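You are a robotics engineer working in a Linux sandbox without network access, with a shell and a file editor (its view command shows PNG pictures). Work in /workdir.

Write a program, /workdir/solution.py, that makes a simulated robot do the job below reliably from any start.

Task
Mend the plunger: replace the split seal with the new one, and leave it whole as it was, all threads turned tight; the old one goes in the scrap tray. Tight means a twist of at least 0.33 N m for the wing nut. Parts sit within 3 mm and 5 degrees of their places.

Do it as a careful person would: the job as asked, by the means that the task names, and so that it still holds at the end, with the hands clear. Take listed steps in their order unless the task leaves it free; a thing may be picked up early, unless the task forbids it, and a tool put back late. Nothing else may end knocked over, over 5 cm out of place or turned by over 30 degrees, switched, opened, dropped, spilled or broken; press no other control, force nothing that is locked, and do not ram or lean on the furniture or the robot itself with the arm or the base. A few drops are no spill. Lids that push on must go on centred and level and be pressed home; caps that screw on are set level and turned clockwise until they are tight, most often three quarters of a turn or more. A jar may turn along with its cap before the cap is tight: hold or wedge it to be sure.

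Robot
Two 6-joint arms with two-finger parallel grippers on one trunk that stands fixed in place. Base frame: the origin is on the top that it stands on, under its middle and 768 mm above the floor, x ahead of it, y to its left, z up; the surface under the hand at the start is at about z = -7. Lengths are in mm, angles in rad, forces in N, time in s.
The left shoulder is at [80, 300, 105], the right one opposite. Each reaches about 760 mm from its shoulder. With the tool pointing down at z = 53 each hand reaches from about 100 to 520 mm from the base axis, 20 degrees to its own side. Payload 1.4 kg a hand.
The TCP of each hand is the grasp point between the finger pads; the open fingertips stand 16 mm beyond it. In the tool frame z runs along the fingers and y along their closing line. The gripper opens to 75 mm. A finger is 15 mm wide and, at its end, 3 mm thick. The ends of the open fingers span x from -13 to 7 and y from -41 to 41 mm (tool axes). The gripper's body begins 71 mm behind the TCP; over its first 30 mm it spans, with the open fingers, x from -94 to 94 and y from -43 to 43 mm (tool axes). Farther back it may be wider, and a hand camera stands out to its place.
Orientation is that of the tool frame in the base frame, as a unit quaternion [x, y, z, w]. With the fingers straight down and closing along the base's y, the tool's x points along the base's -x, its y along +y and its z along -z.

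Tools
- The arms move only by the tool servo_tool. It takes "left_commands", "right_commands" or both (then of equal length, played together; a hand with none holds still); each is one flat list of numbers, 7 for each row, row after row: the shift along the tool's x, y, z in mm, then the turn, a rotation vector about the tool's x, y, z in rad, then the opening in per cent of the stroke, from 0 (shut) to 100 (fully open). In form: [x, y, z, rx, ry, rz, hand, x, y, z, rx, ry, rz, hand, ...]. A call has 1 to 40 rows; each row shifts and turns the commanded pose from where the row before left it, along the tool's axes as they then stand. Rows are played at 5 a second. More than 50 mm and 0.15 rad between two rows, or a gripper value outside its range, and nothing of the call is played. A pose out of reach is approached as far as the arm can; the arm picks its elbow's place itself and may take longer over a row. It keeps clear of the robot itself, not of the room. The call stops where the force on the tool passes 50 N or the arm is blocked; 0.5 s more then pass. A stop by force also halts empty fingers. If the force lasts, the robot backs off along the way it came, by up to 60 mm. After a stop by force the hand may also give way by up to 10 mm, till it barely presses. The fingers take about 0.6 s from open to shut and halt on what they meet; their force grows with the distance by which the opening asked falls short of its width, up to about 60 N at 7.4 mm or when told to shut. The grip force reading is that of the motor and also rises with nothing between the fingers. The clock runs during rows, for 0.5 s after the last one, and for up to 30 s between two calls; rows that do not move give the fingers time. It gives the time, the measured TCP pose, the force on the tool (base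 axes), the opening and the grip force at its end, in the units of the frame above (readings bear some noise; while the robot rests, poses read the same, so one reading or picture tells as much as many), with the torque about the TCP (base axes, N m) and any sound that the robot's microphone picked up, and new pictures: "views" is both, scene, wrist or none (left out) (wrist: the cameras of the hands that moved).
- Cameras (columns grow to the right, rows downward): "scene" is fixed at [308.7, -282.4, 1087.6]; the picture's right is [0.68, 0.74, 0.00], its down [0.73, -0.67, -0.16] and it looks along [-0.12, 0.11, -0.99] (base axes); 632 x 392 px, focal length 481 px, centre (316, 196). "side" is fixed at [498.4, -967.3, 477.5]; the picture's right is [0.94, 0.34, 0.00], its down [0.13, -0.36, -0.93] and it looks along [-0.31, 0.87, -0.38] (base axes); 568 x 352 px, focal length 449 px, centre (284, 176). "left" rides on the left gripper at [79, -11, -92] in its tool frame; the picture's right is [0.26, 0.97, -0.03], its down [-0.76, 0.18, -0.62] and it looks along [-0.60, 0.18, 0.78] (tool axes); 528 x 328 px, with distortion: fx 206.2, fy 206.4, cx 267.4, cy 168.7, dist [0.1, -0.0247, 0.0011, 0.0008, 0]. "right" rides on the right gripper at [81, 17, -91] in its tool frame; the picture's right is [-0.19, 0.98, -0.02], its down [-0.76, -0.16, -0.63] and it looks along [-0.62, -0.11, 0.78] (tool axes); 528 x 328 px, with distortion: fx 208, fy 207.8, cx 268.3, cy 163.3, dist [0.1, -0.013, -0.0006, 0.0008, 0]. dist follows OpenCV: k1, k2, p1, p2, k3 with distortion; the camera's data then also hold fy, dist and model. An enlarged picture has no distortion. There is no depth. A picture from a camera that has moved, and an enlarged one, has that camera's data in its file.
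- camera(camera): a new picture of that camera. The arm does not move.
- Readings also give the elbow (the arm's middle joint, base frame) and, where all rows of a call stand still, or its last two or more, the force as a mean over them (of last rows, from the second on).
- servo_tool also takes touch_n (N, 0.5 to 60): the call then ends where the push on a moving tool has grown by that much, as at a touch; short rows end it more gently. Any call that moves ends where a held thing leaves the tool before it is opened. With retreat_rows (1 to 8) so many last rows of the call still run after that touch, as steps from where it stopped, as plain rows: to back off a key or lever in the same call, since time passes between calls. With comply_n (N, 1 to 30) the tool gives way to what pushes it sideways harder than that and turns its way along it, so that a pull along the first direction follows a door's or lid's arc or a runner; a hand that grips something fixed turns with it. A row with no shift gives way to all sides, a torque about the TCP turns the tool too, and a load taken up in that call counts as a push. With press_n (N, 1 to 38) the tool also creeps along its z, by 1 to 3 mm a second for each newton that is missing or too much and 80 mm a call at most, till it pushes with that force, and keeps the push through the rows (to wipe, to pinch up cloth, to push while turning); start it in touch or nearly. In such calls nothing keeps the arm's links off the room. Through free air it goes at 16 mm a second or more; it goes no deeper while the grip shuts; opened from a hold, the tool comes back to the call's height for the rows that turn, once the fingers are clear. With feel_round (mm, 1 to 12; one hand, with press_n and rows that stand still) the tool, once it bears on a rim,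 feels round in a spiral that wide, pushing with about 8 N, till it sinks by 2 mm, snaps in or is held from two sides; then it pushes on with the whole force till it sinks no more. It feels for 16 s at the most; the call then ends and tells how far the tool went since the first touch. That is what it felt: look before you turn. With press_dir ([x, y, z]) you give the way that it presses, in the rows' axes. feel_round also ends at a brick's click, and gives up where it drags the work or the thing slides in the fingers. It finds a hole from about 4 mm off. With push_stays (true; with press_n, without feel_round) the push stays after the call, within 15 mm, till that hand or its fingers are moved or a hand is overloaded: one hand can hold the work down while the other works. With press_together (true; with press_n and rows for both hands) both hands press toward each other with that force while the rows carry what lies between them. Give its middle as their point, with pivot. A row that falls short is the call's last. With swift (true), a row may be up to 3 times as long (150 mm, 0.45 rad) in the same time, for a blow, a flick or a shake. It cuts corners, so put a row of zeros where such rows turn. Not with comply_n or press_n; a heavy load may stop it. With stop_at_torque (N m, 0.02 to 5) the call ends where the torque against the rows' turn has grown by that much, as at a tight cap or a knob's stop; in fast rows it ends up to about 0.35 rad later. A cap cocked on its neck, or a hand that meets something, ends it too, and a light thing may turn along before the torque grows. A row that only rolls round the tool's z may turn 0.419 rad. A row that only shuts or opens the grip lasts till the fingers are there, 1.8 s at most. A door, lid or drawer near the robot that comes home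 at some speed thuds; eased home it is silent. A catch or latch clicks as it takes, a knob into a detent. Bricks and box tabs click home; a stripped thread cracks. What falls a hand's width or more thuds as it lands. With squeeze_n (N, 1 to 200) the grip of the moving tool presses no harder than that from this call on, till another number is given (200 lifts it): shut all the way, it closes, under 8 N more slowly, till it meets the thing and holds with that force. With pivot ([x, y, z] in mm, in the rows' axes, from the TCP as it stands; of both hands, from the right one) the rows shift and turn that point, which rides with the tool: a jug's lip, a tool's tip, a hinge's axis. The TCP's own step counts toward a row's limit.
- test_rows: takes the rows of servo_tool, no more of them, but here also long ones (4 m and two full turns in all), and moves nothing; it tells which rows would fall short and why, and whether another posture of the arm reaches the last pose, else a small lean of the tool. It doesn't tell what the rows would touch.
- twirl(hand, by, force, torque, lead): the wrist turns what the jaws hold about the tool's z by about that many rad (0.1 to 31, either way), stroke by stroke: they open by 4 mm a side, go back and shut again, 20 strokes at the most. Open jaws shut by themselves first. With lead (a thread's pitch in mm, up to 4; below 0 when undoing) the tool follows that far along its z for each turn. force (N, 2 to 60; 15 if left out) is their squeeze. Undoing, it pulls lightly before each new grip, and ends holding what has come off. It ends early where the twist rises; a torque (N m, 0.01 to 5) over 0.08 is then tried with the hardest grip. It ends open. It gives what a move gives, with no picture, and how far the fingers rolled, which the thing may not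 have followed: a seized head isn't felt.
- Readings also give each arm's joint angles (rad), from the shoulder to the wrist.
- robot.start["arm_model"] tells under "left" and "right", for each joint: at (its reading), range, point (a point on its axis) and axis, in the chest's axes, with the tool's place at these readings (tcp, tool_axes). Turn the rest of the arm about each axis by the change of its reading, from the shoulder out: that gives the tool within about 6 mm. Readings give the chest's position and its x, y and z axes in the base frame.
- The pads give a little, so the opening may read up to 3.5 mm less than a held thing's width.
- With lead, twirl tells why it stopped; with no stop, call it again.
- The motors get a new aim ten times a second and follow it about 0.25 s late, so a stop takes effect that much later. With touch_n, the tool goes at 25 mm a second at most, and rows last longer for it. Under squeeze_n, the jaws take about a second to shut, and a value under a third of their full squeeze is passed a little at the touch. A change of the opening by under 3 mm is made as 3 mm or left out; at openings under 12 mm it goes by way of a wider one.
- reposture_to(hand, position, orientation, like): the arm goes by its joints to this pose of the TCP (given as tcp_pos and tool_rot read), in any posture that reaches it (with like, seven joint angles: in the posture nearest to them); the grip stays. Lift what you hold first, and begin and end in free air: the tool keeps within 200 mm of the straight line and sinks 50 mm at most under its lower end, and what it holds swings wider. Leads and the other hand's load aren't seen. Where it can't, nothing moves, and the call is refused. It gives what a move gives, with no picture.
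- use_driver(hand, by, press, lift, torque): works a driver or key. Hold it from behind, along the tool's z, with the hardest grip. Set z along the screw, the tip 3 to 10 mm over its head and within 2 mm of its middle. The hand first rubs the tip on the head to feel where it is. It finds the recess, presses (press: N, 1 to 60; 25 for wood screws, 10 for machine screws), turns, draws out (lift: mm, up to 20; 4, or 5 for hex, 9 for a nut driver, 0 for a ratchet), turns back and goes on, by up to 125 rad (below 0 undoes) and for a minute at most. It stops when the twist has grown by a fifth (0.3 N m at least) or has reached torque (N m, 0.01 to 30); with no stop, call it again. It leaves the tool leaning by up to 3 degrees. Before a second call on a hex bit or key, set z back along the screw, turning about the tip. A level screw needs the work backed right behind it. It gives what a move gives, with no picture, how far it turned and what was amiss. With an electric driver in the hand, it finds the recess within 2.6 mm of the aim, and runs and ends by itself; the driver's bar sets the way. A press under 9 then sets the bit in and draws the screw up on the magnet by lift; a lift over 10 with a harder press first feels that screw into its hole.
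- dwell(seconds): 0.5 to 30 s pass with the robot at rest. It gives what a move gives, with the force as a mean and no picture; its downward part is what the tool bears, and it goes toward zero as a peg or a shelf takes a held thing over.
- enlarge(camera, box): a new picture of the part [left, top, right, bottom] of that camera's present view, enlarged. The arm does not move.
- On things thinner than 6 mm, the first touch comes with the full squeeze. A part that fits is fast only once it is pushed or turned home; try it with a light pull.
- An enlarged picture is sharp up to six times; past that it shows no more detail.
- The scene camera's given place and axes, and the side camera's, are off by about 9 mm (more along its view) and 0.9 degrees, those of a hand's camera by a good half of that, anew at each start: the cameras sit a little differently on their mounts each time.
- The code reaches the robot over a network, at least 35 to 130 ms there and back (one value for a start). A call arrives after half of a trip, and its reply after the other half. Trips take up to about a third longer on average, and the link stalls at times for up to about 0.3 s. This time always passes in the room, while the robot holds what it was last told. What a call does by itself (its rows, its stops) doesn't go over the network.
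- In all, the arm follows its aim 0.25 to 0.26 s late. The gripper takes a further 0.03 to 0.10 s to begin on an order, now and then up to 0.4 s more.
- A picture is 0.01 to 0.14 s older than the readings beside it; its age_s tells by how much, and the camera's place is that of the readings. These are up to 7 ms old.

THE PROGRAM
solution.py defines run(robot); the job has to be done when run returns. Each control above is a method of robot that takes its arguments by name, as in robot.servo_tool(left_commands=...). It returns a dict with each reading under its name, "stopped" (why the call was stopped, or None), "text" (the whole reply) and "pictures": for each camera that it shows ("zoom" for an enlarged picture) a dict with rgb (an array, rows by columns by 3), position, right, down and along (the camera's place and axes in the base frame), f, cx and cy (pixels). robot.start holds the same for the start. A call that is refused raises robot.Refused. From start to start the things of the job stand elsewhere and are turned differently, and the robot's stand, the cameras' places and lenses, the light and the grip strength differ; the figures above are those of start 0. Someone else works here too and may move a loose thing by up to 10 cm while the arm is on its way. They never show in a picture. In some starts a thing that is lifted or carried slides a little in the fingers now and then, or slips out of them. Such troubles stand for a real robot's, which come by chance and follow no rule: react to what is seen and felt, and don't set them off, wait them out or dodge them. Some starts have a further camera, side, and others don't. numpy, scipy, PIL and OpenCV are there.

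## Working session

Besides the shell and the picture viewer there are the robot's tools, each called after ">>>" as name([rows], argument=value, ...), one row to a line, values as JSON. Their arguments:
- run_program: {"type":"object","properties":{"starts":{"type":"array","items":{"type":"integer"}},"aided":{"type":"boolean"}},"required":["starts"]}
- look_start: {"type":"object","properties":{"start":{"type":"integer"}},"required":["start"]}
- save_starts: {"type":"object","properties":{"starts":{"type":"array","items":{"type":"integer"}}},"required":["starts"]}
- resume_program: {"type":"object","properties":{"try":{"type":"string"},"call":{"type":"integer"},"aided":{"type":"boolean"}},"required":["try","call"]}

Start 0 reads:
time_s: 0.0
left_tcp_pos: [397.4, 297.1, 114.2]
left_tool_rot: [0.0, 1.0, -0.001, -0.012]
left_wrist_force: [0.0, -1.2, -0.2]
left_torque: [0.0, -0.01, 0.04]
left_width: 74.9
left_grip_force: 0.1
left_joint angles: [0.007, 0.45, 0.0, 1.318, 1.398, 1.569, 0.007]
left_elbow: [195.1, 299.1, 343.0]
right_tcp_pos: [396.2, -296.6, 121.5]
right_tool_rot: [-0.001, 1.0, 0.002, -0.018]
right_wrist_force: [0.9, 0.1, 0.1]
right_torque: [-0.03, 0.01, 0.0]
right_width: 74.9
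right_grip_force: 0.1
right_joint angles: [0.007, 0.461, 0.0, 1.276, 1.442, 1.566, 0.005]
right_elbow: [197.0, -299.0, 340.9]
chest position: [0.0, 0.0, 105.1]
chest axes: [[1.0, 0.0, 0.0], [0.0, 1.0, 0.0], [0.0, 0.0, 1.0]]
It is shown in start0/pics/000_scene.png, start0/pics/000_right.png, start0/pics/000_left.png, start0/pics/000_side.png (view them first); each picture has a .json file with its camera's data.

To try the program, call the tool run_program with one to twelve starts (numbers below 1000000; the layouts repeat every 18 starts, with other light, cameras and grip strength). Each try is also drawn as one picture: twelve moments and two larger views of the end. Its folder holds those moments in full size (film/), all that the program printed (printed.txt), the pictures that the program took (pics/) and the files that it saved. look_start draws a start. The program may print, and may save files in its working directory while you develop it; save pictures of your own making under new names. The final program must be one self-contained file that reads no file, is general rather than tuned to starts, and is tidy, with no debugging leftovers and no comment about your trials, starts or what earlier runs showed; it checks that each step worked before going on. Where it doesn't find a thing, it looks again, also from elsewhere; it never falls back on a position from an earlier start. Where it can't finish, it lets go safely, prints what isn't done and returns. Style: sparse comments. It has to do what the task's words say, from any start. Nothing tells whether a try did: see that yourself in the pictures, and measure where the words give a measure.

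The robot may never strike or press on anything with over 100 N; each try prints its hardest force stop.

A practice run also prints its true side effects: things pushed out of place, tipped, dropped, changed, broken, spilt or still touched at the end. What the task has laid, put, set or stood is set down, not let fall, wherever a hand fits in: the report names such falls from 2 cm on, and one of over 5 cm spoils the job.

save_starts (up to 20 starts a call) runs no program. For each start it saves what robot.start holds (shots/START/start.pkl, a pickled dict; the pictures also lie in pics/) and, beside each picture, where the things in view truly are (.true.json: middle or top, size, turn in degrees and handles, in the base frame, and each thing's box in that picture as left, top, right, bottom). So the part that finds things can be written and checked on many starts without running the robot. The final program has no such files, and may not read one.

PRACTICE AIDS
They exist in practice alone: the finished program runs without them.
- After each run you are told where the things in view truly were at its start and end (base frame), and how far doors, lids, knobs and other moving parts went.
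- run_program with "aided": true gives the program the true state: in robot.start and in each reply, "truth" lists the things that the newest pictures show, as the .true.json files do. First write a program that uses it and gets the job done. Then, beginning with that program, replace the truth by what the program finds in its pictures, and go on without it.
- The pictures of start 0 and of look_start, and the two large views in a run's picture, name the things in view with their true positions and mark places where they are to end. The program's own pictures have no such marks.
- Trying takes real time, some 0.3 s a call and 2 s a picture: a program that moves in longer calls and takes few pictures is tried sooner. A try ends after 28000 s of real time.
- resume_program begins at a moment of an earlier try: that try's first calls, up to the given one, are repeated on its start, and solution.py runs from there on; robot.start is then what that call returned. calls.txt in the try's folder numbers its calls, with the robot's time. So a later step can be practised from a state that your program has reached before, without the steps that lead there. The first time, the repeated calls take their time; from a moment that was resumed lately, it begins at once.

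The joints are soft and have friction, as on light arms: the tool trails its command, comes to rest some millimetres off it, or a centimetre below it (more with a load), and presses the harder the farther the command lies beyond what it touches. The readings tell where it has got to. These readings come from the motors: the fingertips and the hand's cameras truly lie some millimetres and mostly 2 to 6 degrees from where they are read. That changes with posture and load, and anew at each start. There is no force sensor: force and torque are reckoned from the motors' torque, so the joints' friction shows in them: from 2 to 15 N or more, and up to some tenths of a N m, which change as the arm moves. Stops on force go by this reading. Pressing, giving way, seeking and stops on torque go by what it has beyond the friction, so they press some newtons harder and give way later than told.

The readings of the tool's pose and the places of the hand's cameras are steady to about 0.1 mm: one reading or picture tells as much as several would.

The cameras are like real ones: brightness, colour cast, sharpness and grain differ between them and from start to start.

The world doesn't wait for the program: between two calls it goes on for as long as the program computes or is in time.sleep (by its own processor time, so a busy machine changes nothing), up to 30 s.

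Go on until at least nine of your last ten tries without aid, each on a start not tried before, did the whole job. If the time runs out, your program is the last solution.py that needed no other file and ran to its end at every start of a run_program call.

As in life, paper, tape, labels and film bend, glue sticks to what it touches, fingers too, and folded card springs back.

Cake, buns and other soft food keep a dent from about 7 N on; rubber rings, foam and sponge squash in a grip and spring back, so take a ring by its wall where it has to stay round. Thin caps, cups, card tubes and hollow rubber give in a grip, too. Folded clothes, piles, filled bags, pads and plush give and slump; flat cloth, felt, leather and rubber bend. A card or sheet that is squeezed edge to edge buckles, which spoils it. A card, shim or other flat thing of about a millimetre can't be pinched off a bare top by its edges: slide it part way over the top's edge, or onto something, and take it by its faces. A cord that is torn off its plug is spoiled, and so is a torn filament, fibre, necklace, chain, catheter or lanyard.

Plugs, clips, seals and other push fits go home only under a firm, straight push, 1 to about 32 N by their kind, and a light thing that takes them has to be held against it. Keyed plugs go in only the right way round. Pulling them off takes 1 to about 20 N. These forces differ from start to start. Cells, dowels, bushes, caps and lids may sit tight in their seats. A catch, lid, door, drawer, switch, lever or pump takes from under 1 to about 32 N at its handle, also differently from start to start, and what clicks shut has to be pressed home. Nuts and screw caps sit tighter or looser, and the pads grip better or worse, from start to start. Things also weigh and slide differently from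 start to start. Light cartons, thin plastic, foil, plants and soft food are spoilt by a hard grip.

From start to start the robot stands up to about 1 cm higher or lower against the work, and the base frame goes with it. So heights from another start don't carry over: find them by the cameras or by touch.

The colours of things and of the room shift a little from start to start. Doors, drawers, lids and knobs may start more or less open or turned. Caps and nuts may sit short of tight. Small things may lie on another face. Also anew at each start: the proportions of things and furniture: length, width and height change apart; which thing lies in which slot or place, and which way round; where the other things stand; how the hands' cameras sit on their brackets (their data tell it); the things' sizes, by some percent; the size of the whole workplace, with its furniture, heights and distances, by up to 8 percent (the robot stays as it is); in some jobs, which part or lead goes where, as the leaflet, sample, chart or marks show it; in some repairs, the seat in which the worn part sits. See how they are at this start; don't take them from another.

```bash
cd /workdir && ls -laR . | head -50 && cat start0/pics/*.json && nproc && free -g && python3 -c "import cv2, scipy, numpy; print(cv2.__version__, scipy.__version__, numpy.__version__)"; pip list 2>/dev/null
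```

```text
.:
total 16
drwxr-xr-x  4 agent agent 4096 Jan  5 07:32 .
drwxr-xr-x 22 root  root  4096 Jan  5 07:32 ..
drwxr-xr-x  2 agent agent 4096 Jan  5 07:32 pics
drwxr-xr-x  3 agent agent 4096 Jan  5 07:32 start0

./pics:
total 8
drwxr-xr-x 2 agent agent 4096 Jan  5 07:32 .
drwxr-xr-x 4 agent agent 4096 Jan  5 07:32 ..

./start0:
total 12
drwxr-xr-x 3 agent agent 4096 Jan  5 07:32 .
drwxr-xr-x 4 agent agent 4096 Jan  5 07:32 ..
drwxr-xr-x 2 agent agent 4096 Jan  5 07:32 pics

./start0/pics:
total 1088
drwxr-xr-x 2 agent agent   4096 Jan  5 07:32 .
drwxr-xr-x 3 agent agent   4096 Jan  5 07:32 ..
-rw-r--r-- 1 agent agent    268 Jan  1  1970 000_left.json
-rw-r--r-- 1 agent agent 189917 Jan  1  1970 000_left.png
-rw-r--r-- 1 agent agent    272 Jan  1  1970 000_right.json
-rw-r--r-- 1 agent agent 208833 Jan  1  1970 000_right.png
-rw-r--r-- 1 agent agent    195 Jan  1  1970 000_scene.json
-rw-r--r-- 1 agent agent 344247 Jan  1  1970 000_scene.png
-rw-r--r-- 1 agent agent    195 Jan  1  1970 000_side.json
-rw-r--r-- 1 agent agent 336045 Jan  1  1970 000_side.png
{"position": [320.7, 285.6, 207.5], "right": [-0.2548, 0.9664, 0.0344], "down": [0.775, 0.1828, 0.605], "along": [0.5784, 0.1809, -0.7955], "f": 206.2, "cx": 267.4, "cy": 168.7, "fy": 206.4, "dist": [0.1, -0.0247, 0.0011, 0.0008, 0], "model": "radial", "age_s": 0.041}{"position": [319.0, -280.1, 215.3], "right": [0.1887, 0.9819, 0.0137], "down": [0.7864, -0.1594, 0.5967], "along": [0.5881, -0.1018, -0.8023], "f": 208.0, "cx": 268.3, "cy": 163.3, "fy": 207.8, "dist": [0.1, -0.013, -0.0006, 0.0008, 0], "model": "radial", "age_s": 0.023}{"position": [308.7, -282.4, 1087.6], "right": [0.6756, 0.7372, 0.0], "down": [0.7274, -0.6666, -0.163], "along": [-0.1202, 0.1101, -0.9866], "f": 481.3, "cx": 316.0, "cy": 196.0, "age_s":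 0.101}{"position": [498.4, -967.3, 477.5], "right": [0.9414, 0.3372, 0.0], "down": [0.1281, -0.3576, -0.9251], "along": [-0.3119, 0.8709, -0.3798], "f": 449.0, "cx": 284.0, "cy": 176.0, "age_s": 0.065}2
               total        used        free      shared  buff/cache   available
Mem:               3           0           3           0           0           3
Swap:              0           0           0
4.12.0 1.16.1 2.3.5
```

View /workdir/start0/pics/000_scene.png

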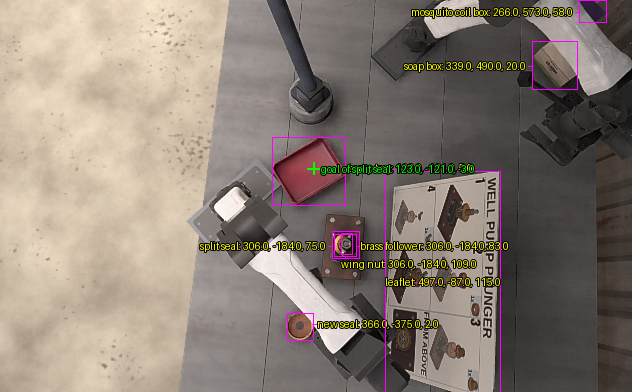

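View /workdir/start0/pics/000_right.png

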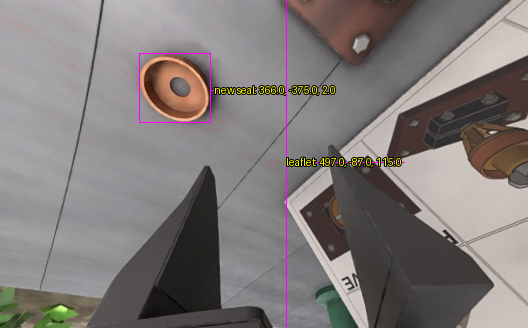

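View /workdir/start0/pics/000_left.png

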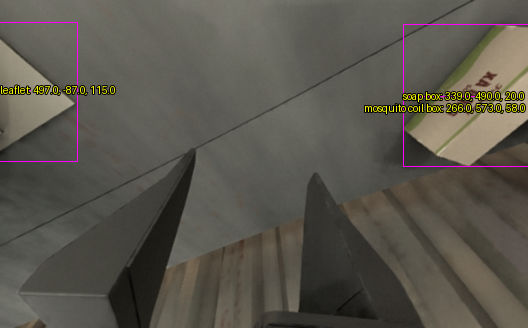

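View /workdir/start0/pics/000_side.png

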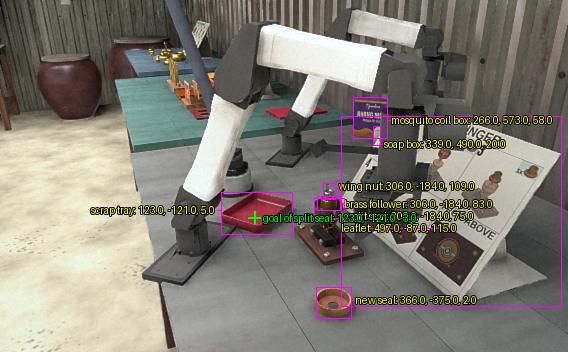

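>>> save_starts(starts=[0,1,2,3,4,5,6,7,8,9,10,11,12,13,14,15,16,17])

```text
shots/0: start.pkl, pics/000_scene.true.json, pics/000_right.true.json, pics/000_left.true.json, pics/000_side.true.json
shots/1: start.pkl, pics/000_scene.true.json, pics/000_right.true.json, pics/000_left.true.json, pics/000_side.true.json
shots/2: start.pkl, pics/000_scene.true.json, pics/000_right.true.json, pics/000_left.true.json, pics/000_side.true.json
shots/3: start.pkl, pics/000_scene.true.json, pics/000_right.true.json, pics/000_left.true.json, pics/000_side.true.json
shots/4: start.pkl, pics/000_scene.true.json, pics/000_right.true.json, pics/000_left.true.json, pics/000_side.true.json
shots/5: start.pkl, pics/000_scene.true.json, pics/000_right.true.json, pics/000_left.true.json, pics/000_side.true.json
shots/6: start.pkl, pics/000_scene.true.json, pics/000_right.true.json, pics/000_left.true.json, pics/000_side.true.json
shots/7: start.pkl, pics/000_scene.true.json, pics/000_right.true.json, pics/000_left.true.json, pics/000_side.true.json
shots/8: start.pkl, pics/000_scene.true.json, pics/000_right.true.json, pics/000_left.true.json, pics/000_side.true.json
shots/9: start.pkl, pics/000_scene.true.json, pics/000_right.true.json, pics/000_left.true.json, pics/000_side.true.json
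shots/10: start.pkl, pics/000_scene.true.json, pics/000_right.true.json, pics/000_left.true.json, pics/000_side.true.json
shots/11: start.pkl, pics/000_scene.true.json, pics/000_right.true.json, pics/000_left.true.json, pics/000_side.true.json
shots/12: start.pkl, pics/000_scene.true.json, pics/000_right.true.json, pics/000_left.true.json, pics/000_side.true.json
shots/13: start.pkl, pics/000_scene.true.json, pics/000_right.true.json, pics/000_left.true.json, pics/000_side.true.json
shots/14: start.pkl, pics/000_scene.true.json, pics/000_right.true.json, pics/000_left.true.json, pics/000_side.true.json
shots/15: start.pkl, pics/000_scene.true.json, pics/000_right.true.json, pics/000_left.true.json, pics/000_side.true.json
shots/16: start.pkl, pics/000_scene.true.json, pics/000_right.true.json, pics/000_left.true.json, pics/000_side.true.json
shots/17: start.pkl, pics/000_scene.true.json, pics/000_right.true.json, pics/000_left.true.json, pics/000_side.true.json
```

```bash
cd /workdir && cat > solution.py <<'EOF'
import numpy as np
from PIL import Image
def run(robot):
    s = robot.start
    print({k: v for k, v in s.items() if k not in ('pictures',)})
    for i,(cam, box) in enumerate([('scene',[385,165,505,280]),('scene',[385,275,505,392]),('scene',[305,205,385,285]),('side',[290,170,380,270]),('side',[390,130,565,300]),('side',[300,275,370,330])]):
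        r = robot.enlarge(camera=cam, box=box)
        p = r['pictures']['zoom']
        print({k: v for k, v in p.items() if k!='rgb'}, p['rgb'].shape)
        print(r['text'])
    print(r.keys())
    print([m for m in dir(robot) if not m.startswith('_')])
EOF
```

```text
(no output)
```

>>> run_program(starts=[0], aided=true)

```text
start 0: the program ran to its end; ended at 0 s after 6 calls; force stops 0; side effects: none; picture: runs/002_start0/film.png
truly, at the start (base frame, mm): new seal middle [366.0, -375.0, 2.0], turned -122.0 degrees; brass follower middle [306.0, -184.0, 83.0], turned -48.0 degrees; wing nut middle [306.0, -184.0, 109.0], turned 113.0 degrees; split seal middle [306.0, -184.0, 75.0], turned -48.0 degrees; pump scrap top [123.0, -121.0, -3.0], turned -102.0 degrees; soap box middle [339.0, 490.0, 20.0], turned -7.0 degrees; leaflet middle [497.0, -87.0, 115.0], turned -48.0 degrees; mosquito coil box middle [266.0, 573.0, 58.0], turned -1.0 degrees; scrap tray middle [123.0, -121.0, 5.0], turned -102.0 degrees
truly, at the end (base frame, mm): new seal middle [366.0, -375.0, 2.0], turned -122.0 degrees; brass follower middle [306.0, -184.0, 83.0], turned -48.0 degrees; wing nut middle [306.0, -184.0, 109.0], turned 113.0 degrees; split seal middle [306.0, -184.0, 75.0], turned -48.0 degrees; pump scrap top [123.0, -121.0, -3.0], turned -102.0 degrees; soap box middle [339.0, 490.0, 20.0], turned -7.0 degrees; leaflet middle [497.0, -87.0, 115.0], turned -48.0 degrees; mosquito coil box middle [266.0, 573.0, 58.0], turned -1.0 degrees; scrap tray middle [123.0, -121.0, 5.0], turned -102.0 degrees
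05949], [0.0, 0.0], [0.03491, 3.05433], [-1.53589, 1.53589], [0.03491, 3.10669], [-2.05949, 2.05949]], 'point': [[60.0, -300.0, -40.9], [80.0, -299.8, 0.0], [80.0, -299.8, 0.0], [197.4, -299.0, 236.5], [449.0, -297.2, 255.1], [485.7, -296.9, 179.7], [445.0, -297.1, 145.8]], 'axis': [[0.0, 0.0, 1.0], [-0.0072, 1.0, 0.0], [0.0, 0.0, 0.0], [-0.0072, 1.0, 0.0], [-0.0072, 1.0, 0.0], [-0.9993, -0.0072, 0.0367], [-0.0368, 0.0041, -0.9993]], 'slides': [False, False, False, False, False, False, False], 'tcp': [396.2, -296.6, 16.6], 'tool_axes': [[-0.9993, -0.0014, 0.0368], [-0.0012, 1.0, 0.0042], [-0.0368, 0.0041, -0.9993]]}}}
{'position': array([ 308.7, -282.4, 1087.6]), 'right': array([0.6756, 0.7372, 0.    ]), 'down': array([ 0.7274, -0.6666, -0.163 ]), 'along': array([-0.1202,  0.1101, -0.9866]), 'f': 1640.7, 'cx': -123.7, 'cy': 105.7, 'age_s': 0.094} (392, 632, 3)
3.41 times; it has an f, cx and cy of its own
{'position': array([ 308.7, -282.4, 1087.6]), 'right': array([0.6756, 0.7372, 0.    ]), 'down': array([ 0.7274, -0.6666, -0.163 ]), 'along': array([-0.1202,  0.1101, -0.9866]), 'f': 1612.7, 'cx': -116.2, 'cy': -264.7, 'age_s': 0.098} (392, 632, 3)
3.35 times; it has an f, cx and cy of its own
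{'position': array([ 308.7, -282.4, 1087.6]), 'right': array([0.6756, 0.7372, 0.    ]), 'down': array([ 0.7274, -0.6666, -0.163 ]), 'along': array([-0.1202,  0.1101, -0.9866]), 'f': 2358.6, 'cx': 173.9, 'cy': -44.1, 'age_s': 0.101} (392, 632, 3)
4.90 times; it has an f, cx and cy of its own
{'position': array([ 498.4, -967.3,  477.5]), 'right': array([0.9414, 0.3372, 0.    ]), 'down': array([ 0.1281, -0.3576, -0.9251]), 'along': array([-0.3119,  0.8709, -0.3798]), 'f': 1580.5, 'cx': 104.5, 'cy': 21.1, 'age_s': 0.09} (352, 568, 3)
3.52 times; it has an f, cx and cy of its own
{'position': array([ 498.4, -967.3,  477.5]), 'right': array([0.9414, 0.3372, 0.    ]), 'down': array([ 0.1281, -0.3576, -0.9251]), 'along': array([-0.3119,  0.8709, -0.3798]), 'f': 929.7, 'cx': -20.0, 'cy': 95.2, 'age_s': 0.093} (352, 568, 3)
2.07 times; it has an f, cx and cy of its own
{'position': array([ 498.4, -967.3,  477.5]), 'right': array([0.9414, 0.3372, 0.    ]), 'down': array([ 0.1281, -0.3576, -0.9251]), 'along': array([-0.3119,  0.8709, -0.3798]), 'f': 2873.6, 'cx': -42.4, 'cy': -633.6, 'age_s': 0.107} (352, 568, 3)
6.40 times; it has an f, cx and cy of its own
dict_keys(['stopped', 'text', '6.40 times; it has an f, cx and cy of its own', 'truth', 'pictures'])
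['Refused', 'start']
```

```bash
cd /workdir && ls -R runs | head -50; cat runs/002_start0/printed.txt | head -5; cat shots/0/pics/000_side.true.json; ls shots/0/pics
```

```text
runs:
002_start0

runs/002_start0:
calls.txt
film
film.png
pics
printed.txt
solution.py

runs/002_start0/film:
00_0s.png
01_0s.png
02_0s.png
03_0s.png
04_0s.png
05_0s.png
06_0s.png
07_0s.png
08_0s.png
09_0s.png
10_0s.png
11_0s.png

runs/002_start0/pics:
000_left.json
000_left.png
000_right.json
000_right.png
000_scene.json
000_scene.png
000_side.json
000_side.png
001_zoom.json
001_zoom.png
002_zoom.json
002_zoom.png
003_zoom.json
003_zoom.png
004_zoom.json
004_zoom.png
005_zoom.json
005_zoom.png
006_zoom.json
006_zoom.png
{'stopped': None, 'text': 'time_s: 0.0\nleft_tcp_pos: [397.4, 297.1, 114.2]\nleft_tool_rot: [0.0, 1.0, -0.001, -0.012]\nleft_wrist_force: [0.0, -1.2, -0.2]\nleft_torque: [0.0, -0.01, 0.04]\nleft_width: 74.9\nleft_grip_force: 0.1\nleft_joint angles: [0.007, 0.45, 0.0, 1.318, 1.398, 1.569, 0.007]\nleft_elbow: [195.1, 299.1, 343.0]\nright_tcp_pos: [396.2, -296.6, 121.5]\nright_tool_rot: [-0.001, 1.0, 0.002, -0.018]\nright_wrist_force: [0.9, 0.1, 0.1]\nright_torque: [-0.03, 0.01, 0.0]\nright_width: 74.9\nright_grip_force: 0.1\nright_joint angles: [0.007, 0.461, 0.0, 1.276, 1.442, 1.566, 0.005]\nright_elbow: [197.0, -299.0, 340.9]\nchest position: [0.0, 0.0, 105.1]\nchest axes: [[1.0, 0.0, 0.0], [0.0, 1.0, 0.0], [0.0, 0.0, 1.0]]', 'time_s': 0.0, 'left_tcp_pos': [397.4, 297.1, 114.2], 'left_tool_rot': [0.0, 1.0, -0.001, -0.012], 'left_wrist_force': [0.0, -1.2, -0.2], 'left_torque': [0.0, -0.01, 0.04], 'left_width': 74.9, 'left_grip_force': 0.1, 'left_joint angles': [0.007, 0.45, 0.0, 1.318, 1.398, 1.569, 0.007], 'left_elbow': [195.1, 299.1, 343.0], 'right_tcp_pos': [396.2, -296.6,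 121.5], 'right_tool_rot': [-0.001, 1.0, 0.002, -0.018], 'right_wrist_force': [0.9, 0.1, 0.1], 'right_torque': [-0.03, 0.01, 0.0], 'right_width': 74.9, 'right_grip_force': 0.1, 'right_joint angles': [0.007, 0.461, 0.0, 1.276, 1.442, 1.566, 0.005], 'right_elbow': [197.0, -299.0, 340.9], 'chest position': [0.0, 0.0, 105.1], 'chest axes': [[1.0, 0.0, 0.0], [0.0, 1.0, 0.0], [0.0, 0.0, 1.0]], 'truth': [{'name': 'new seal', 'centre': [366.0, -375.0, 2.0], 'size': [59.0, 57.0, 18.0], 'yaw': -122.0, 'tilt': 0, 'foot_top_z': [-7.0, 11.0]}, {'name': 'brass follower', 'centre': [306.0, -184.0, 83.0], 'size': [48.0, 45.0, 27.0], 'yaw': -48.0, 'tilt': 0, 'foot_top_z': [69.0, 96.0]}, {'name': 'wing nut', 'centre': [306.0, -184.0, 109.0], 'size': [46.0, 20.0, 21.0], 'yaw': 113.0, 'tilt': 0, 'foot_top_z': [99.0, 119.0]}, {'name': 'split seal', 'centre': [306.0, -184.0, 75.0], 'size': [59.0, 57.0, 18.0], 'yaw': -48.0, 'tilt': 0, 'foot_top_z': [66.0, 83.0]}, {'name': 'pump scrap', 'top': [123.0, -121.0, -3.0], 'size': [137.0, 105.0], 'yaw': -102.0}, {'name': 'soap box', 'centre': [339.0, 490.0, 20.0], 'size': [100.0, 39.0, 54.0], 'yaw': -7.0, 'tilt': 0, 'foot_top_z': [-7.0, 47.0]}, {'name': 'leaflet', 'centre': [497.0, -87.0, 115.0], 'size': [410.0, 200.0, 245.0], 'yaw': -48.0, 'tilt': 0, 'foot_top_z': [-7.0, 238.0]}, {'name': 'mosquito coil box', 'centre': [266.0, 573.0, 58.0], 'size': [129.0, 35.0, 131.0], 'yaw': -1.0, 'tilt': 0, 'foot_top_z': [-7.0, 124.0]}, {'name': 'scrap tray', 'centre': [123.0, -121.0, 5.0], 'size': [143.0, 111.0, 25.0], 'yaw': -102.0, 'tilt': 0, 'foot_top_z': [-7.0, 18.0]}], 'arm_model': {'left': {'at': [0.00681, 0.45082, 0.00017, 1.31807, 1.39714, 1.5687, 0.00716], 'range': [[-2.58309, 3.01942], [-1.53589, 2.05949], [0.0, 0.0], [0.03491, 3.05433], [-1.53589, 1.53589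], [0.03491, 3.10669], [-2.05949, 2.05949]], 'point': [[60.0, 300.0, -40.9], [80.0, 299.8, 0.0], [80.0, 299.8, 0.0], [195.0, 299.1, 237.7], [447.0, 297.4, 248.3], [484.7, 297.1, 173.4], [444.4, 297.3, 139.0]], 'axis': [[0.0, 0.0, -1.0], [0.0067, 1.0, 0.0], [0.0, 0.0, 0.0], [0.0067, 1.0, 0.0], [0.0067, 1.0, 0.0], [0.9997, -0.0067, -0.0244], [0.0244, 0.0019, 0.9997]], 'slides': [False, False, False, False, False, False, False], 'tcp': [397.2, 297.1, 9.2], 'tool_axes': [[-0.9997, -0.0005, 0.0244], [-0.0005, 1.0, -0.0019], [-0.0244, -0.0019, -0.9997]]}, 'right': {'at': [0.00716, 0.46094, 0.0, 1.27618, 1.44112, 1.56643, 0.00576], 'range': [[-2.58309, 3.01942], [-1.53589, 2.05949], [0.0, 0.0], [0.03491, 3.05433], [-1.53589, 1.53589], [0.03491, 3.10669], [-2.05949, 2.05949]], 'point': [[60.0, -300.0, -40.9], [80.0, -299.8, 0.0], [80.0, -299.8, 0.0], [197.4, -299.0, 236.5], [449.0, -297.2, 255.1], [485.7, -296.9, 179.7], [445.0, -297.1, 145.8]], 'axis': [[0.0, 0.0, 1.0], [-0.0072, 1.0, 0.0], [0.0, 0.0, 0.0], [-0.0072, 1.0, 0.0], [-0.0072, 1.0, 0.0], [-0.9993, -0.0072, 0.0367], [-0.0368, 0.0041, -0.9993]], 'slides': [False, False, False, False, False, False, False], 'tcp': [396.2, -296.6, 16.6], 'tool_axes': [[-0.9993, -0.0014, 0.0368], [-0.0012, 1.0, 0.0042], [-0.0368, 0.0041, -0.9993]]}}}
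{'position': array([ 308.7, -282.4, 1087.6]), 'right': array([0.6756, 0.7372, 0.    ]), 'down': array([ 0.7274, -0.6666, -0.163 ]), 'along': array([-0.1202,  0.1101, -0.9866]), 'f': 1640.7, 'cx': -123.7, 'cy': 105.7, 'age_s': 0.094} (392, 632, 3)
3.41 times; it has an f, cx and cy of its own
{'position': array([ 308.7, -282.4, 1087.6]), 'right': array([0.6756, 0.7372, 0.    ]), 'down': array([ 0.7274, -0.6666, -0.163 ]), 'along': array([-0.1202,  0.1101, -0.9866]), 'f': 1612.7, 'cx': -116.2, 'cy': -264.7, 'age_s': 0.098} (392, 632, 3)
3.35 times; it has an f, cx and cy of its own
{"time_s": 0.0, "things": [{"name": "new seal", "centre": [366.0, -375.0, 2.0], "size": [59.0, 57.0, 18.0], "yaw": -122.0, "tilt": 0, "foot_top_z": [-7.0, 11.0], "box": [316, 287, 351, 318]}, {"name": "brass follower", "centre": [306.0, -184.0, 83.0], "size": [48.0, 45.0, 27.0], "yaw": -48.0, "tilt": 0, "foot_top_z": [69.0, 96.0], "box": [317, 196, 340, 210]}, {"name": "wing nut", "centre": [306.0, -184.0, 109.0], "size": [46.0, 20.0, 21.0], "yaw": 113.0, "tilt": 0, "foot_top_z": [99.0, 119.0], "box": [323, 183, 335, 199]}, {"name": "split seal", "centre": [306.0, -184.0, 75.0], "size": [59.0, 57.0, 18.0], "yaw": -48.0, "tilt": 0, "foot_top_z": [66.0, 83.0], "box": [314, 198, 344, 218]}, {"name": "pump scrap", "top": [123.0, -121.0, -3.0], "size": [137.0, 105.0], "yaw": -102.0}, {"name": "soap box", "centre": [339.0, 490.0, 20.0], "size": [100.0, 39.0, 54.0], "yaw": -7.0, "tilt": 0, "foot_top_z": [-7.0, 47.0], "box": [373, 126, 380, 145]}, {"name": "leaflet", "centre": [497.0, -87.0, 115.0], "size": [410.0, 200.0, 245.0], "yaw": -48.0, "tilt": 0, "foot_top_z": [-7.0, 238.0], "box": [341, 116, 561, 306]}, {"name": "mosquito coil box", "centre": [266.0, 573.0, 58.0], "size": [129.0, 35.0, 131.0],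 "yaw": -1.0, "tilt": 0, "foot_top_z": [-7.0, 124.0], "box": [353, 97, 387, 138]}, {"name": "scrap tray", "centre": [123.0, -121.0, 5.0], "size": [143.0, 111.0, 25.0], "yaw": -102.0, "tilt": 0, "foot_top_z": [-7.0, 18.0], "box": [221, 192, 292, 234]}]}000_left.json
000_left.png
000_left.true.json
000_right.json
000_right.png
000_right.true.json
000_scene.json
000_scene.png
000_scene.true.json
000_side.json
000_side.png
000_side.true.json
```

```bash
cd /workdir && mkdir -p tools view && cat > tools/montage.py <<'EOF'
import sys
from PIL import Image, ImageDraw
def montage(paths, out, cols=2, scale=1.0, labels=None):
    ims=[Image.open(p).convert('RGB') if isinstance(p,str) else (p if isinstance(p,Image.Image) else Image.fromarray(p)) for p in paths]
    ims=[i.resize((int(i.width*scale),int(i.height*scale)),Image.LANCZOS) for i in ims]
    w=max(i.width for i in ims);h=max(i.height for i in ims)
    rows=(len(ims)+cols-1)//cols
    M=Image.new('RGB',(w*cols,h*rows))
    d=ImageDraw.Draw(M)
    for k,i in enumerate(ims):
        M.paste(i,((k%cols)*w,(k//cols)*h))
        lab=labels[k] if labels else ('/'.join(paths[k].replace('/pics','').split('/')[-2:]) if isinstance(paths[k],str) else str(k))
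        d.text(((k%cols)*w+3,(k//cols)*h+2),lab,fill=(0,255,255))
    M.save(out)
if __name__=='__main__':
    montage(sys.argv[4:],sys.argv[1],int(sys.argv[2]),float(sys.argv[3]))
EOF
python3 tools/montage.py view/a.png 2 1.3 runs/002_start0/pics/00[1-6]_zoom.png
```

```text
(no output)
```

View /workdir/view/a.png

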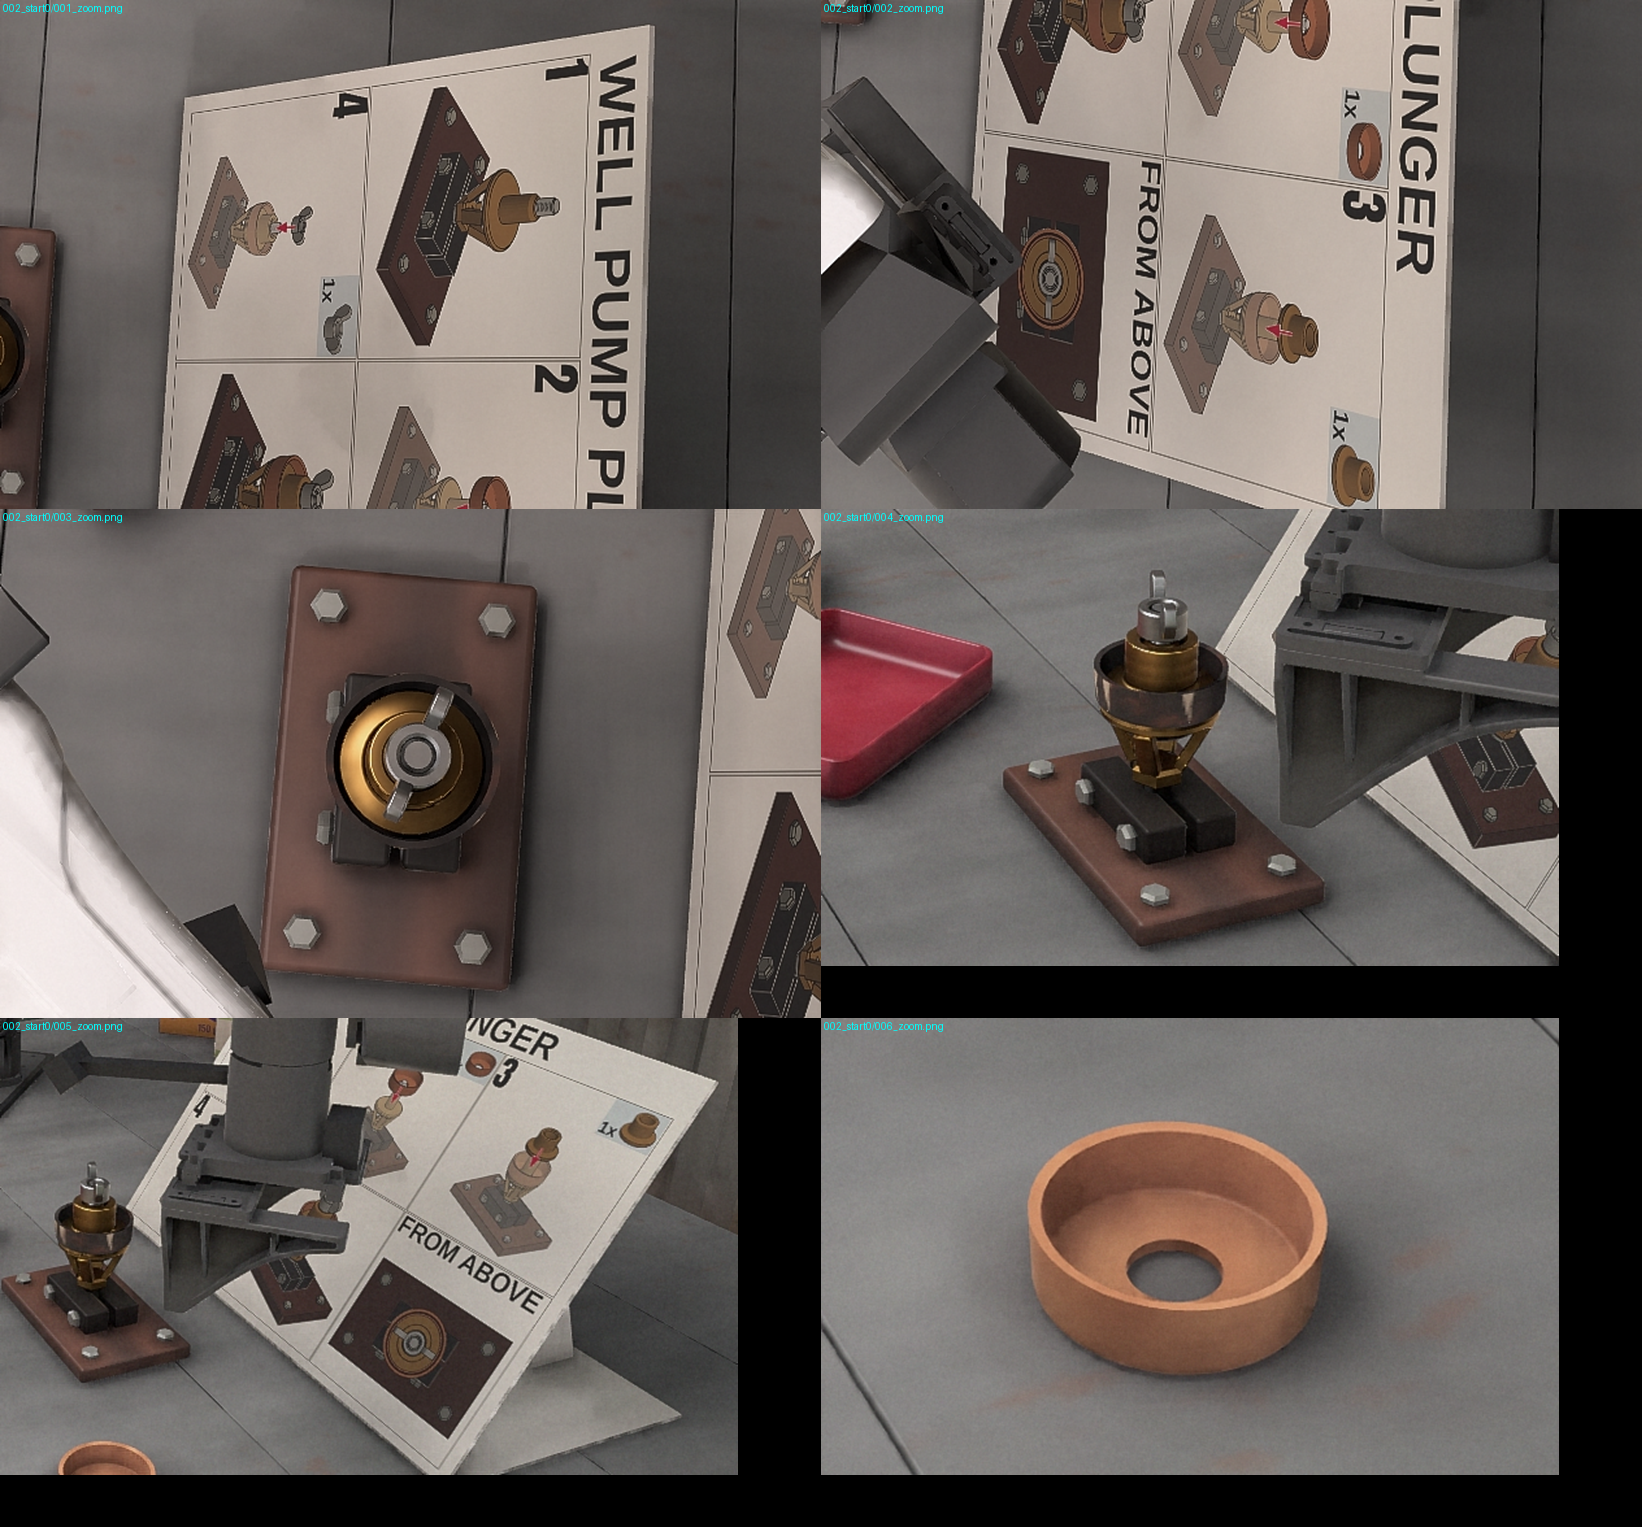

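```bash
cd /workdir && python3 tools/montage.py view/a.png 3 1.0 shots/{0,1,2,3,4,5,6,7,8}/pics/000_scene.png && python3 tools/montage.py view/b.png 3 1.0 shots/{9,10,11,12,13,14,15,16,17}/pics/000_scene.png
cat > tools/truths.py <<'EOF'
import json,glob,pickle,sys
import numpy as np
def truth(n):
    T={}
    for f in glob.glob(f'/workdir/shots/{n}/pics/*.true.json'):
        for t in json.load(open(f))['things']: T[t['name']]=t
    return T
def start(n): return pickle.load(open(f'/workdir/shots/{n}/start.pkl','rb'))
if __name__=='__main__':
  for n in map(int,sys.argv[1:]):
    T=truth(n); s=start(n)
    print(n,list(s['pictures']),'scene',s['pictures']['scene']['position'],s['pictures']['scene']['f'],s['pictures']['scene']['rgb'].shape, s['left_tcp_pos'],s['right_tcp_pos'])
    for k in ['wing nut','brass follower','split seal','new seal','scrap tray','leaflet']:
        t=T.get(k)
        if t: print('    ',k,[int(v) for v in t['centre']],[int(v) for v in t['size']],t['yaw'],t['tilt'],t['foot_top_z'])
    print('     other',[(k,[int(v) for v in t.get('centre',t.get('top'))]) for k,t in T.items() if k not in ['wing nut','brass follower','split seal','new seal','scrap tray','leaflet','pump scrap']])
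EOF
python3 tools/truths.py $(seq 0 17)
```

```text
0 ['scene', 'right', 'left', 'side'] scene [ 308.7 -282.4 1087.6] 481.3 (392, 632, 3) [397.4, 297.1, 114.2] [396.2, -296.6, 121.5]
     wing nut [306, -184, 109] [46, 20, 21] 113.0 0 [99.0, 119.0]
     brass follower [306, -184, 83] [48, 45, 27] -48.0 0 [69.0, 96.0]
     split seal [306, -184, 75] [59, 57, 18] -48.0 0 [66.0, 83.0]
     new seal [366, -375, 2] [59, 57, 18] -122.0 0 [-7.0, 11.0]
     scrap tray [123, -121, 5] [143, 111, 25] -102.0 0 [-7.0, 18.0]
     leaflet [497, -87, 115] [410, 200, 245] -48.0 0 [-7.0, 238.0]
     other [('soap box', [339, 490, 20]), ('mosquito coil box', [266, 573, 58])]
1 ['scene', 'right', 'left', 'side'] scene [  32.5   16.7 1055. ] 538.5 (392, 632, 3) [398.2, 296.3, 112.5] [397.5, -296.9, 120.5]
     wing nut [330, -204, 112] [42, 19, 20] -64.0 0 [102.0, 122.0]
     brass follower [330, -204, 86] [44, 42, 26] -49.0 0 [73.0, 99.0]
     split seal [330, -204, 78] [54, 53, 17] -49.0 0 [69.0, 86.0]
     new seal [407, -273, 7] [54, 53, 17] 110.0 0 [-2.0, 15.0]
     scrap tray [152, -166, 11] [133, 99, 26] -38.0 0 [-2.0, 24.0]
     leaflet [553, -62, 131] [431, 196, 266] -44.0 0 [-2.0, 264.0]
     other [('soap box', [494, 360, 27]), ('mosquito coil box', [311, 490, 58])]
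2 ['scene', 'right', 'left', 'side'] scene [ -2.5 130.1 986.7] 538.5 (392, 632, 3) [398.9, 296.8, 117.9] [398.0, -296.6, 120.0]
     wing nut [212, -70, 99] [45, 20, 19] -93.0 0 [89.0, 108.0]
     brass follower [212, -70, 77] [46, 44, 24] -93.0 0 [65.0, 89.0]
     split seal [212, -70, 70] [57, 56, 16] -93.0 0 [62.0, 78.0]
     new seal [223, -180, 4] [57, 56, 16] -10.0 0 [-3.0, 12.0]
     scrap tray [321, -75, 8] [125, 109, 23] -95.0 0 [-3.0, 20.0]
     leaflet [512, -70, 133] [438, 211, 272] -94.0 0 [-3.0, 269.0]
     other [('pump barrel', [509, -465, 140]), ('soap box', [655, 285, 24]), ('mosquito coil box', [669, 434, 15])]
3 ['scene', 'right', 'left', 'side'] scene [ 343.1  109.5 1469.4] 538.5 (392, 632, 3) [307.4, 297.4, 118.0] [396.7, -296.7, 121.5]
     wing nut [333, -260, 123] [44, 19, 23] -43.0 0 [111.0, 134.0]
     brass follower [333, -260, 96] [45, 43, 31] -43.0 0 [80.0, 111.0]
     split seal [333, -260, 86] [56, 54, 20] -43.0 0 [76.0, 96.0]
     new seal [255, -337, 4] [56, 54, 20] -86.0 0 [-6.0, 14.0]
     scrap tray [179, -171, 8] [134, 118, 27] -23.0 0 [-6.0, 21.0]
     leaflet [536, -181, 130] [433, 209, 272] -35.0 0 [-6.0, 266.0]
     other [('soap box', [405, 308, 26]), ('mosquito coil box', [201, 444, 68])]
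4 ['scene', 'right', 'left', 'side'] scene [-53.1 194.8 988.6] 538.5 (392, 632, 3) [395.1, 296.8, 116.4] [387.3, -220.5, 121.5]
     wing nut [207, -196, 99] [37, 16, 19] -88.0 0 [89.0, 109.0]
     brass follower [207, -196, 77] [38, 36, 25] -88.0 0 [64.0, 89.0]
     split seal [207, -196, 69] [47, 46, 16] -88.0 0 [61.0, 77.0]
     new seal [307, -172, 2] [47, 46, 16] -49.0 0 [-6.0, 10.0]
     scrap tray [242, -22, 5] [112, 101, 23] -61.0 0 [-6.0, 17.0]
     leaflet [479, -216, 119] [403, 187, 251] -90.0 0 [-6.0, 244.0]
     other [('mosquito coil box', [565, 345, 46]), ('soap box', [597, 208, 19]), ('pump barrel', [569, -591, 113])]
5 ['scene', 'right', 'left', 'side'] scene [ 120.   -45.8 1061. ] 538.5 (392, 632, 3) [396.4, 297.0, 116.9] [396.7, -296.7, 124.4]
     wing nut [337, -205, 107] [43, 19, 21] 31.0 0 [97.0, 117.0]
     brass follower [337, -205, 83] [44, 42, 27] -46.0 0 [69.0, 96.0]
     split seal [337, -205, 74] [55, 53, 18] -46.0 0 [65.0, 83.0]
     new seal [408, -297, 1] [55, 53, 18] 65.0 0 [-8.0, 10.0]
     scrap tray [185, -127, 7] [129, 117, 30] -13.0 0 [-8.0, 23.0]
     leaflet [550, -96, 132] [436, 195, 279] -34.0 0 [-8.0, 271.0]
     other [('soap box', [415, 374, 26]), ('mosquito coil box', [303, 506, 59])]
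6 ['scene', 'right', 'left', 'side'] scene [ 334.9   -1.6 1003.7] 415.9 (392, 632, 3) [396.0, 296.3, 113.3] [397.7, -297.3, 119.6]
     wing nut [239, -45, 100] [43, 19, 19] -68.0 0 [90.0, 109.0]
     brass follower [239, -45, 76] [44, 42, 25] -90.0 0 [64.0, 89.0]
     split seal [239, -45, 69] [55, 53, 16] -90.0 0 [61.0, 77.0]
     new seal [341, -170, 2] [55, 53, 16] 161.0 0 [-6.0, 10.0]
     scrap tray [320, 218, 6] [124, 104, 24] -112.0 0 [-6.0, 18.0]
     leaflet [584, -58, 117] [411, 199, 245] -111.0 0 [-6.0, 240.0]
     other [('pump barrel', [625, -525, 121]), ('soap box', [729, 265, 11]), ('mosquito coil box', [719, 430, 58])]
7 ['scene', 'right', 'left', 'side'] scene [  66.   179.8 1046.6] 538.5 (392, 632, 3) [396.2, 296.7, 120.4] [397.7, -296.8, 124.5]
     wing nut [201, -237, 90] [38, 17, 17] 130.0 0 [81.0, 98.0]
     brass follower [201, -237, 68] [39, 37, 23] -95.0 0 [56.0, 79.0]
     split seal [201, -237, 61] [48, 47, 15] -95.0 0 [53.0, 68.0]
     new seal [200, -369, 0] [48, 47, 15] 62.0 0 [-8.0, 7.0]
     scrap tray [143, -47, 4] [129, 99, 24] -74.0 0 [-8.0, 17.0]
     leaflet [515, -340, 108] [399, 199, 231] -110.0 0 [-8.0, 223.0]
     other [('mosquito coil box', [706, 285, 48]), ('soap box', [636, 110, 18])]
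8 ['scene', 'right', 'left', 'side'] scene [  28.   130.7 1129.8] 529.9 (392, 632, 3) [305.8, 297.2, 124.9] [397.7, -297.0, 120.1]
     wing nut [194, 238, 93] [38, 17, 18] -89.0 0 [84.0, 102.0]
     brass follower [194, 238, 71] [39, 37, 24] -87.0 0 [59.0, 83.0]
     split seal [194, 238, 63] [48, 47, 16] -87.0 0 [56.0, 71.0]
     new seal [353, 37, -1] [48, 47, 16] 58.0 0 [-8.0, 7.0]
     scrap tray [92, 470, 2] [115, 98, 22] -127.0 0 [-8.0, 13.0]
     leaflet [412, 318, 107] [365, 167, 231] -98.0 0 [-8.0, 222.0]
     other [('pump barrel', [485, -124, 110])]
9 ['scene', 'right', 'left', 'side'] scene [-208.7  -26.2 1334.6] 538.5 (392, 632, 3) [398.6, 296.8, 112.5] [397.0, -296.9, 120.1]
     wing nut [256, -82, 104] [36, 16, 19] 1.0 0 [95.0, 114.0]
     brass follower [256, -82, 82] [38, 36, 25] -89.0 0 [69.0, 94.0]
     split seal [256, -82, 74] [46, 45, 16] -89.0 0 [66.0, 82.0]
     new seal [113, -106, 8] [46, 45, 16] 170.0 0 [0.0, 16.0]
     scrap tray [312, 199, 12] [120, 97, 24] -89.0 0 [0.0, 24.0]
     leaflet [519, 37, 138] [385, 169, 277] -95.0 0 [0.0, 277.0]
     other [('soap box', [692, 252, 28]), ('mosquito coil box', [719, 347, 65]), ('pump barrel', [653, -501, 122])]
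10 ['scene', 'right', 'left', 'side'] scene [ 240.4    2.3 1383.7] 521.9 (392, 632, 3) [397.2, 296.0, 113.1] [397.9, -296.8, 119.8]
     wing nut [294, -154, 102] [42, 18, 19] 113.0 0 [92.0, 111.0]
     brass follower [294, -154, 78] [43, 41, 25] -46.0 0 [66.0, 90.0]
     split seal [294, -154, 70] [53, 51, 16] -46.0 0 [62.0, 78.0]
     new seal [366, -232, 4] [53, 51, 16] 133.0 0 [-4.0, 12.0]
     scrap tray [226, 89, 9] [132, 114, 25] -3.0 0 [-4.0, 21.0]
     leaflet [555, -41, 129] [437, 203, 266] -48.0 0 [-4.0, 262.0]
     other [('soap box', [407, 404, 48]), ('mosquito coil box', [238, 596, 16])]
11 ['scene', 'right', 'left', 'side'] scene [ 683.9  318.7 1005.8] 394.7 (392, 632, 3) [398.2, 296.9, 114.2] [305.5, -297.1, 125.6]
     wing nut [363, 106, 94] [38, 17, 17] 88.0 0 [85.0, 103.0]
     brass follower [363, 106, 73] [39, 37, 23] -180.0 0 [62.0, 84.0]
     split seal [363, 106, 66] [48, 47, 15] -180.0 0 [59.0, 74.0]
     scrap tray [597, 210, 10] [114, 99, 24] 162.0 0 [-2.0, 21.0]
     leaflet [391, -91, 122] [375, 170, 229] 136.0 3 [-2.0, 245.0]
     other []
12 ['scene', 'right', 'left', 'side'] scene [ 353.4  191.4 1048.9] 538.5 (392, 632, 3) [397.7, 296.4, 106.9] [397.2, -297.0, 120.5]
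     wing nut [103, -88, 101] [39, 17, 19] 96.0 0 [92.0, 110.0]
     brass follower [103, -88, 79] [40, 38, 24] 96.0 0 [67.0, 92.0]
     split seal [103, -88, 72] [49, 48, 16] 96.0 0 [64.0, 80.0]
     new seal [153, -182, 7] [49, 48, 16] -8.0 0 [-1.0, 15.0]
     scrap tray [186, -391, 10] [118, 95, 22] 118.0 0 [-1.0, 21.0]
     other []
13 ['scene', 'right', 'left', 'side'] scene [ 13.2  64.1 968.9] 538.5 (392, 632, 3) [397.4, 296.9, 126.7] [389.3, -221.0, 127.5]
     wing nut [235, 165, 101] [40, 18, 18] 7.0 0 [92.0, 110.0]
     brass follower [235, 165, 78] [41, 39, 24] -131.0 0 [66.0, 90.0]
     split seal [235, 165, 71] [51, 50, 15] -131.0 0 [63.0, 78.0]
     new seal [212, 9, 7] [51, 50, 15] -5.0 0 [0.0, 15.0]
     scrap tray [329, 282, 11] [131, 96, 23] -106.0 0 [0.0, 22.0]
     leaflet [419, 50, 120] [373, 171, 241] -129.0 0 [0.0, 241.0]
     other [('pump barrel', [206, -398, 125]), ('soap box', [778, 162, 42])]
14 ['scene', 'right', 'left', 'side'] scene [  30.5 -222.2  969.8] 400.3 (392, 632, 3) [397.9, 296.8, 113.7] [397.1, -296.7, 120.5]
     wing nut [220, -67, 90] [38, 17, 17] -96.0 0 [81.0, 98.0]
     brass follower [220, -67, 70] [39, 37, 22] -96.0 0 [59.0, 81.0]
     split seal [220, -67, 63] [48, 47, 15] -96.0 0 [56.0, 70.0]
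     new seal [215, -244, 3] [48, 47, 15] -107.0 0 [-5.0, 10.0]
     scrap tray [158, 85, 6] [127, 104, 21] -118.0 0 [-5.0, 16.0]
     leaflet [534, -60, 116] [423, 186, 241] -80.0 0 [-5.0, 236.0]
     other [('soap box', [618, 258, 22]), ('pump barrel', [464, -580, 118]), ('mosquito coil box', [664, 386, 13])]
15 ['scene', 'right', 'left', 'side'] scene [ 559.7  136.3 1132.9] 538.5 (392, 632, 3) [397.8, 296.5, 117.6] [396.6, -296.7, 123.4]
     wing nut [347, 213, 106] [39, 17, 21] -57.0 0 [96.0, 117.0]
     brass follower [347, 213, 81] [40, 39, 27] -135.0 0 [67.0, 94.0]
     split seal [347, 213, 72] [50, 49, 18] -135.0 0 [64.0, 81.0]
     new seal [282, 64, 0] [50, 49, 18] -24.0 0 [-9.0, 8.0]
     scrap tray [456, 494, 5] [125, 106, 30] -158.0 0 [-9.0, 20.0]
     leaflet [625, 84, 125] [431, 194, 268] -125.0 0 [-9.0, 259.0]
     other [('pump barrel', [244, -425, 120])]
16 ['scene', 'right', 'left', 'side'] scene [  75.9  102.9 1024.4] 461.8 (392, 632, 3) [397.8, 296.4, 112.1] [398.0, -296.7, 118.4]
     wing nut [265, -31, 105] [44, 19, 20] 68.0 0 [95.0, 114.0]
     brass follower [265, -31, 82] [46, 43, 25] -87.0 0 [69.0, 94.0]
     split seal [265, -31, 74] [56, 55, 17] -87.0 0 [65.0, 82.0]
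     new seal [205, -226, 6] [56, 55, 17] 170.0 0 [-3.0, 14.0]
     scrap tray [306, 236, 11] [145, 116, 27] -89.0 0 [-3.0, 24.0]
     leaflet [591, 18, 132] [474, 218, 269] -88.0 0 [-3.0, 267.0]
     other [('soap box', [714, 347, 28]), ('pump barrel', [690, -442, 140]), ('mosquito coil box', [719, 523, 62])]
17 ['scene', 'right', 'left', 'side'] scene [ 323.3    5.5 1096.3] 297.7 (392, 632, 3) [397.9, 297.0, 122.6] [400.0, -292.4, 129.4]
     wing nut [407, -257, 110] [40, 18, 20] -99.0 0 [100.0, 120.0]
     brass follower [407, -257, 85] [41, 39, 26] -39.0 0 [72.0, 98.0]
     split seal [407, -257, 77] [51, 50, 17] -39.0 0 [69.0, 86.0]
     new seal [521, -282, 7] [51, 50, 17] -89.0 0 [-1.0, 16.0]
     scrap tray [151, -115, 11] [146, 122, 24] -42.0 0 [-1.0, 23.0]
     leaflet [640, -71, 130] [426, 199, 263] -37.0 0 [-1.0, 262.0]
     other [('soap box', [365, 350, 26])]
```

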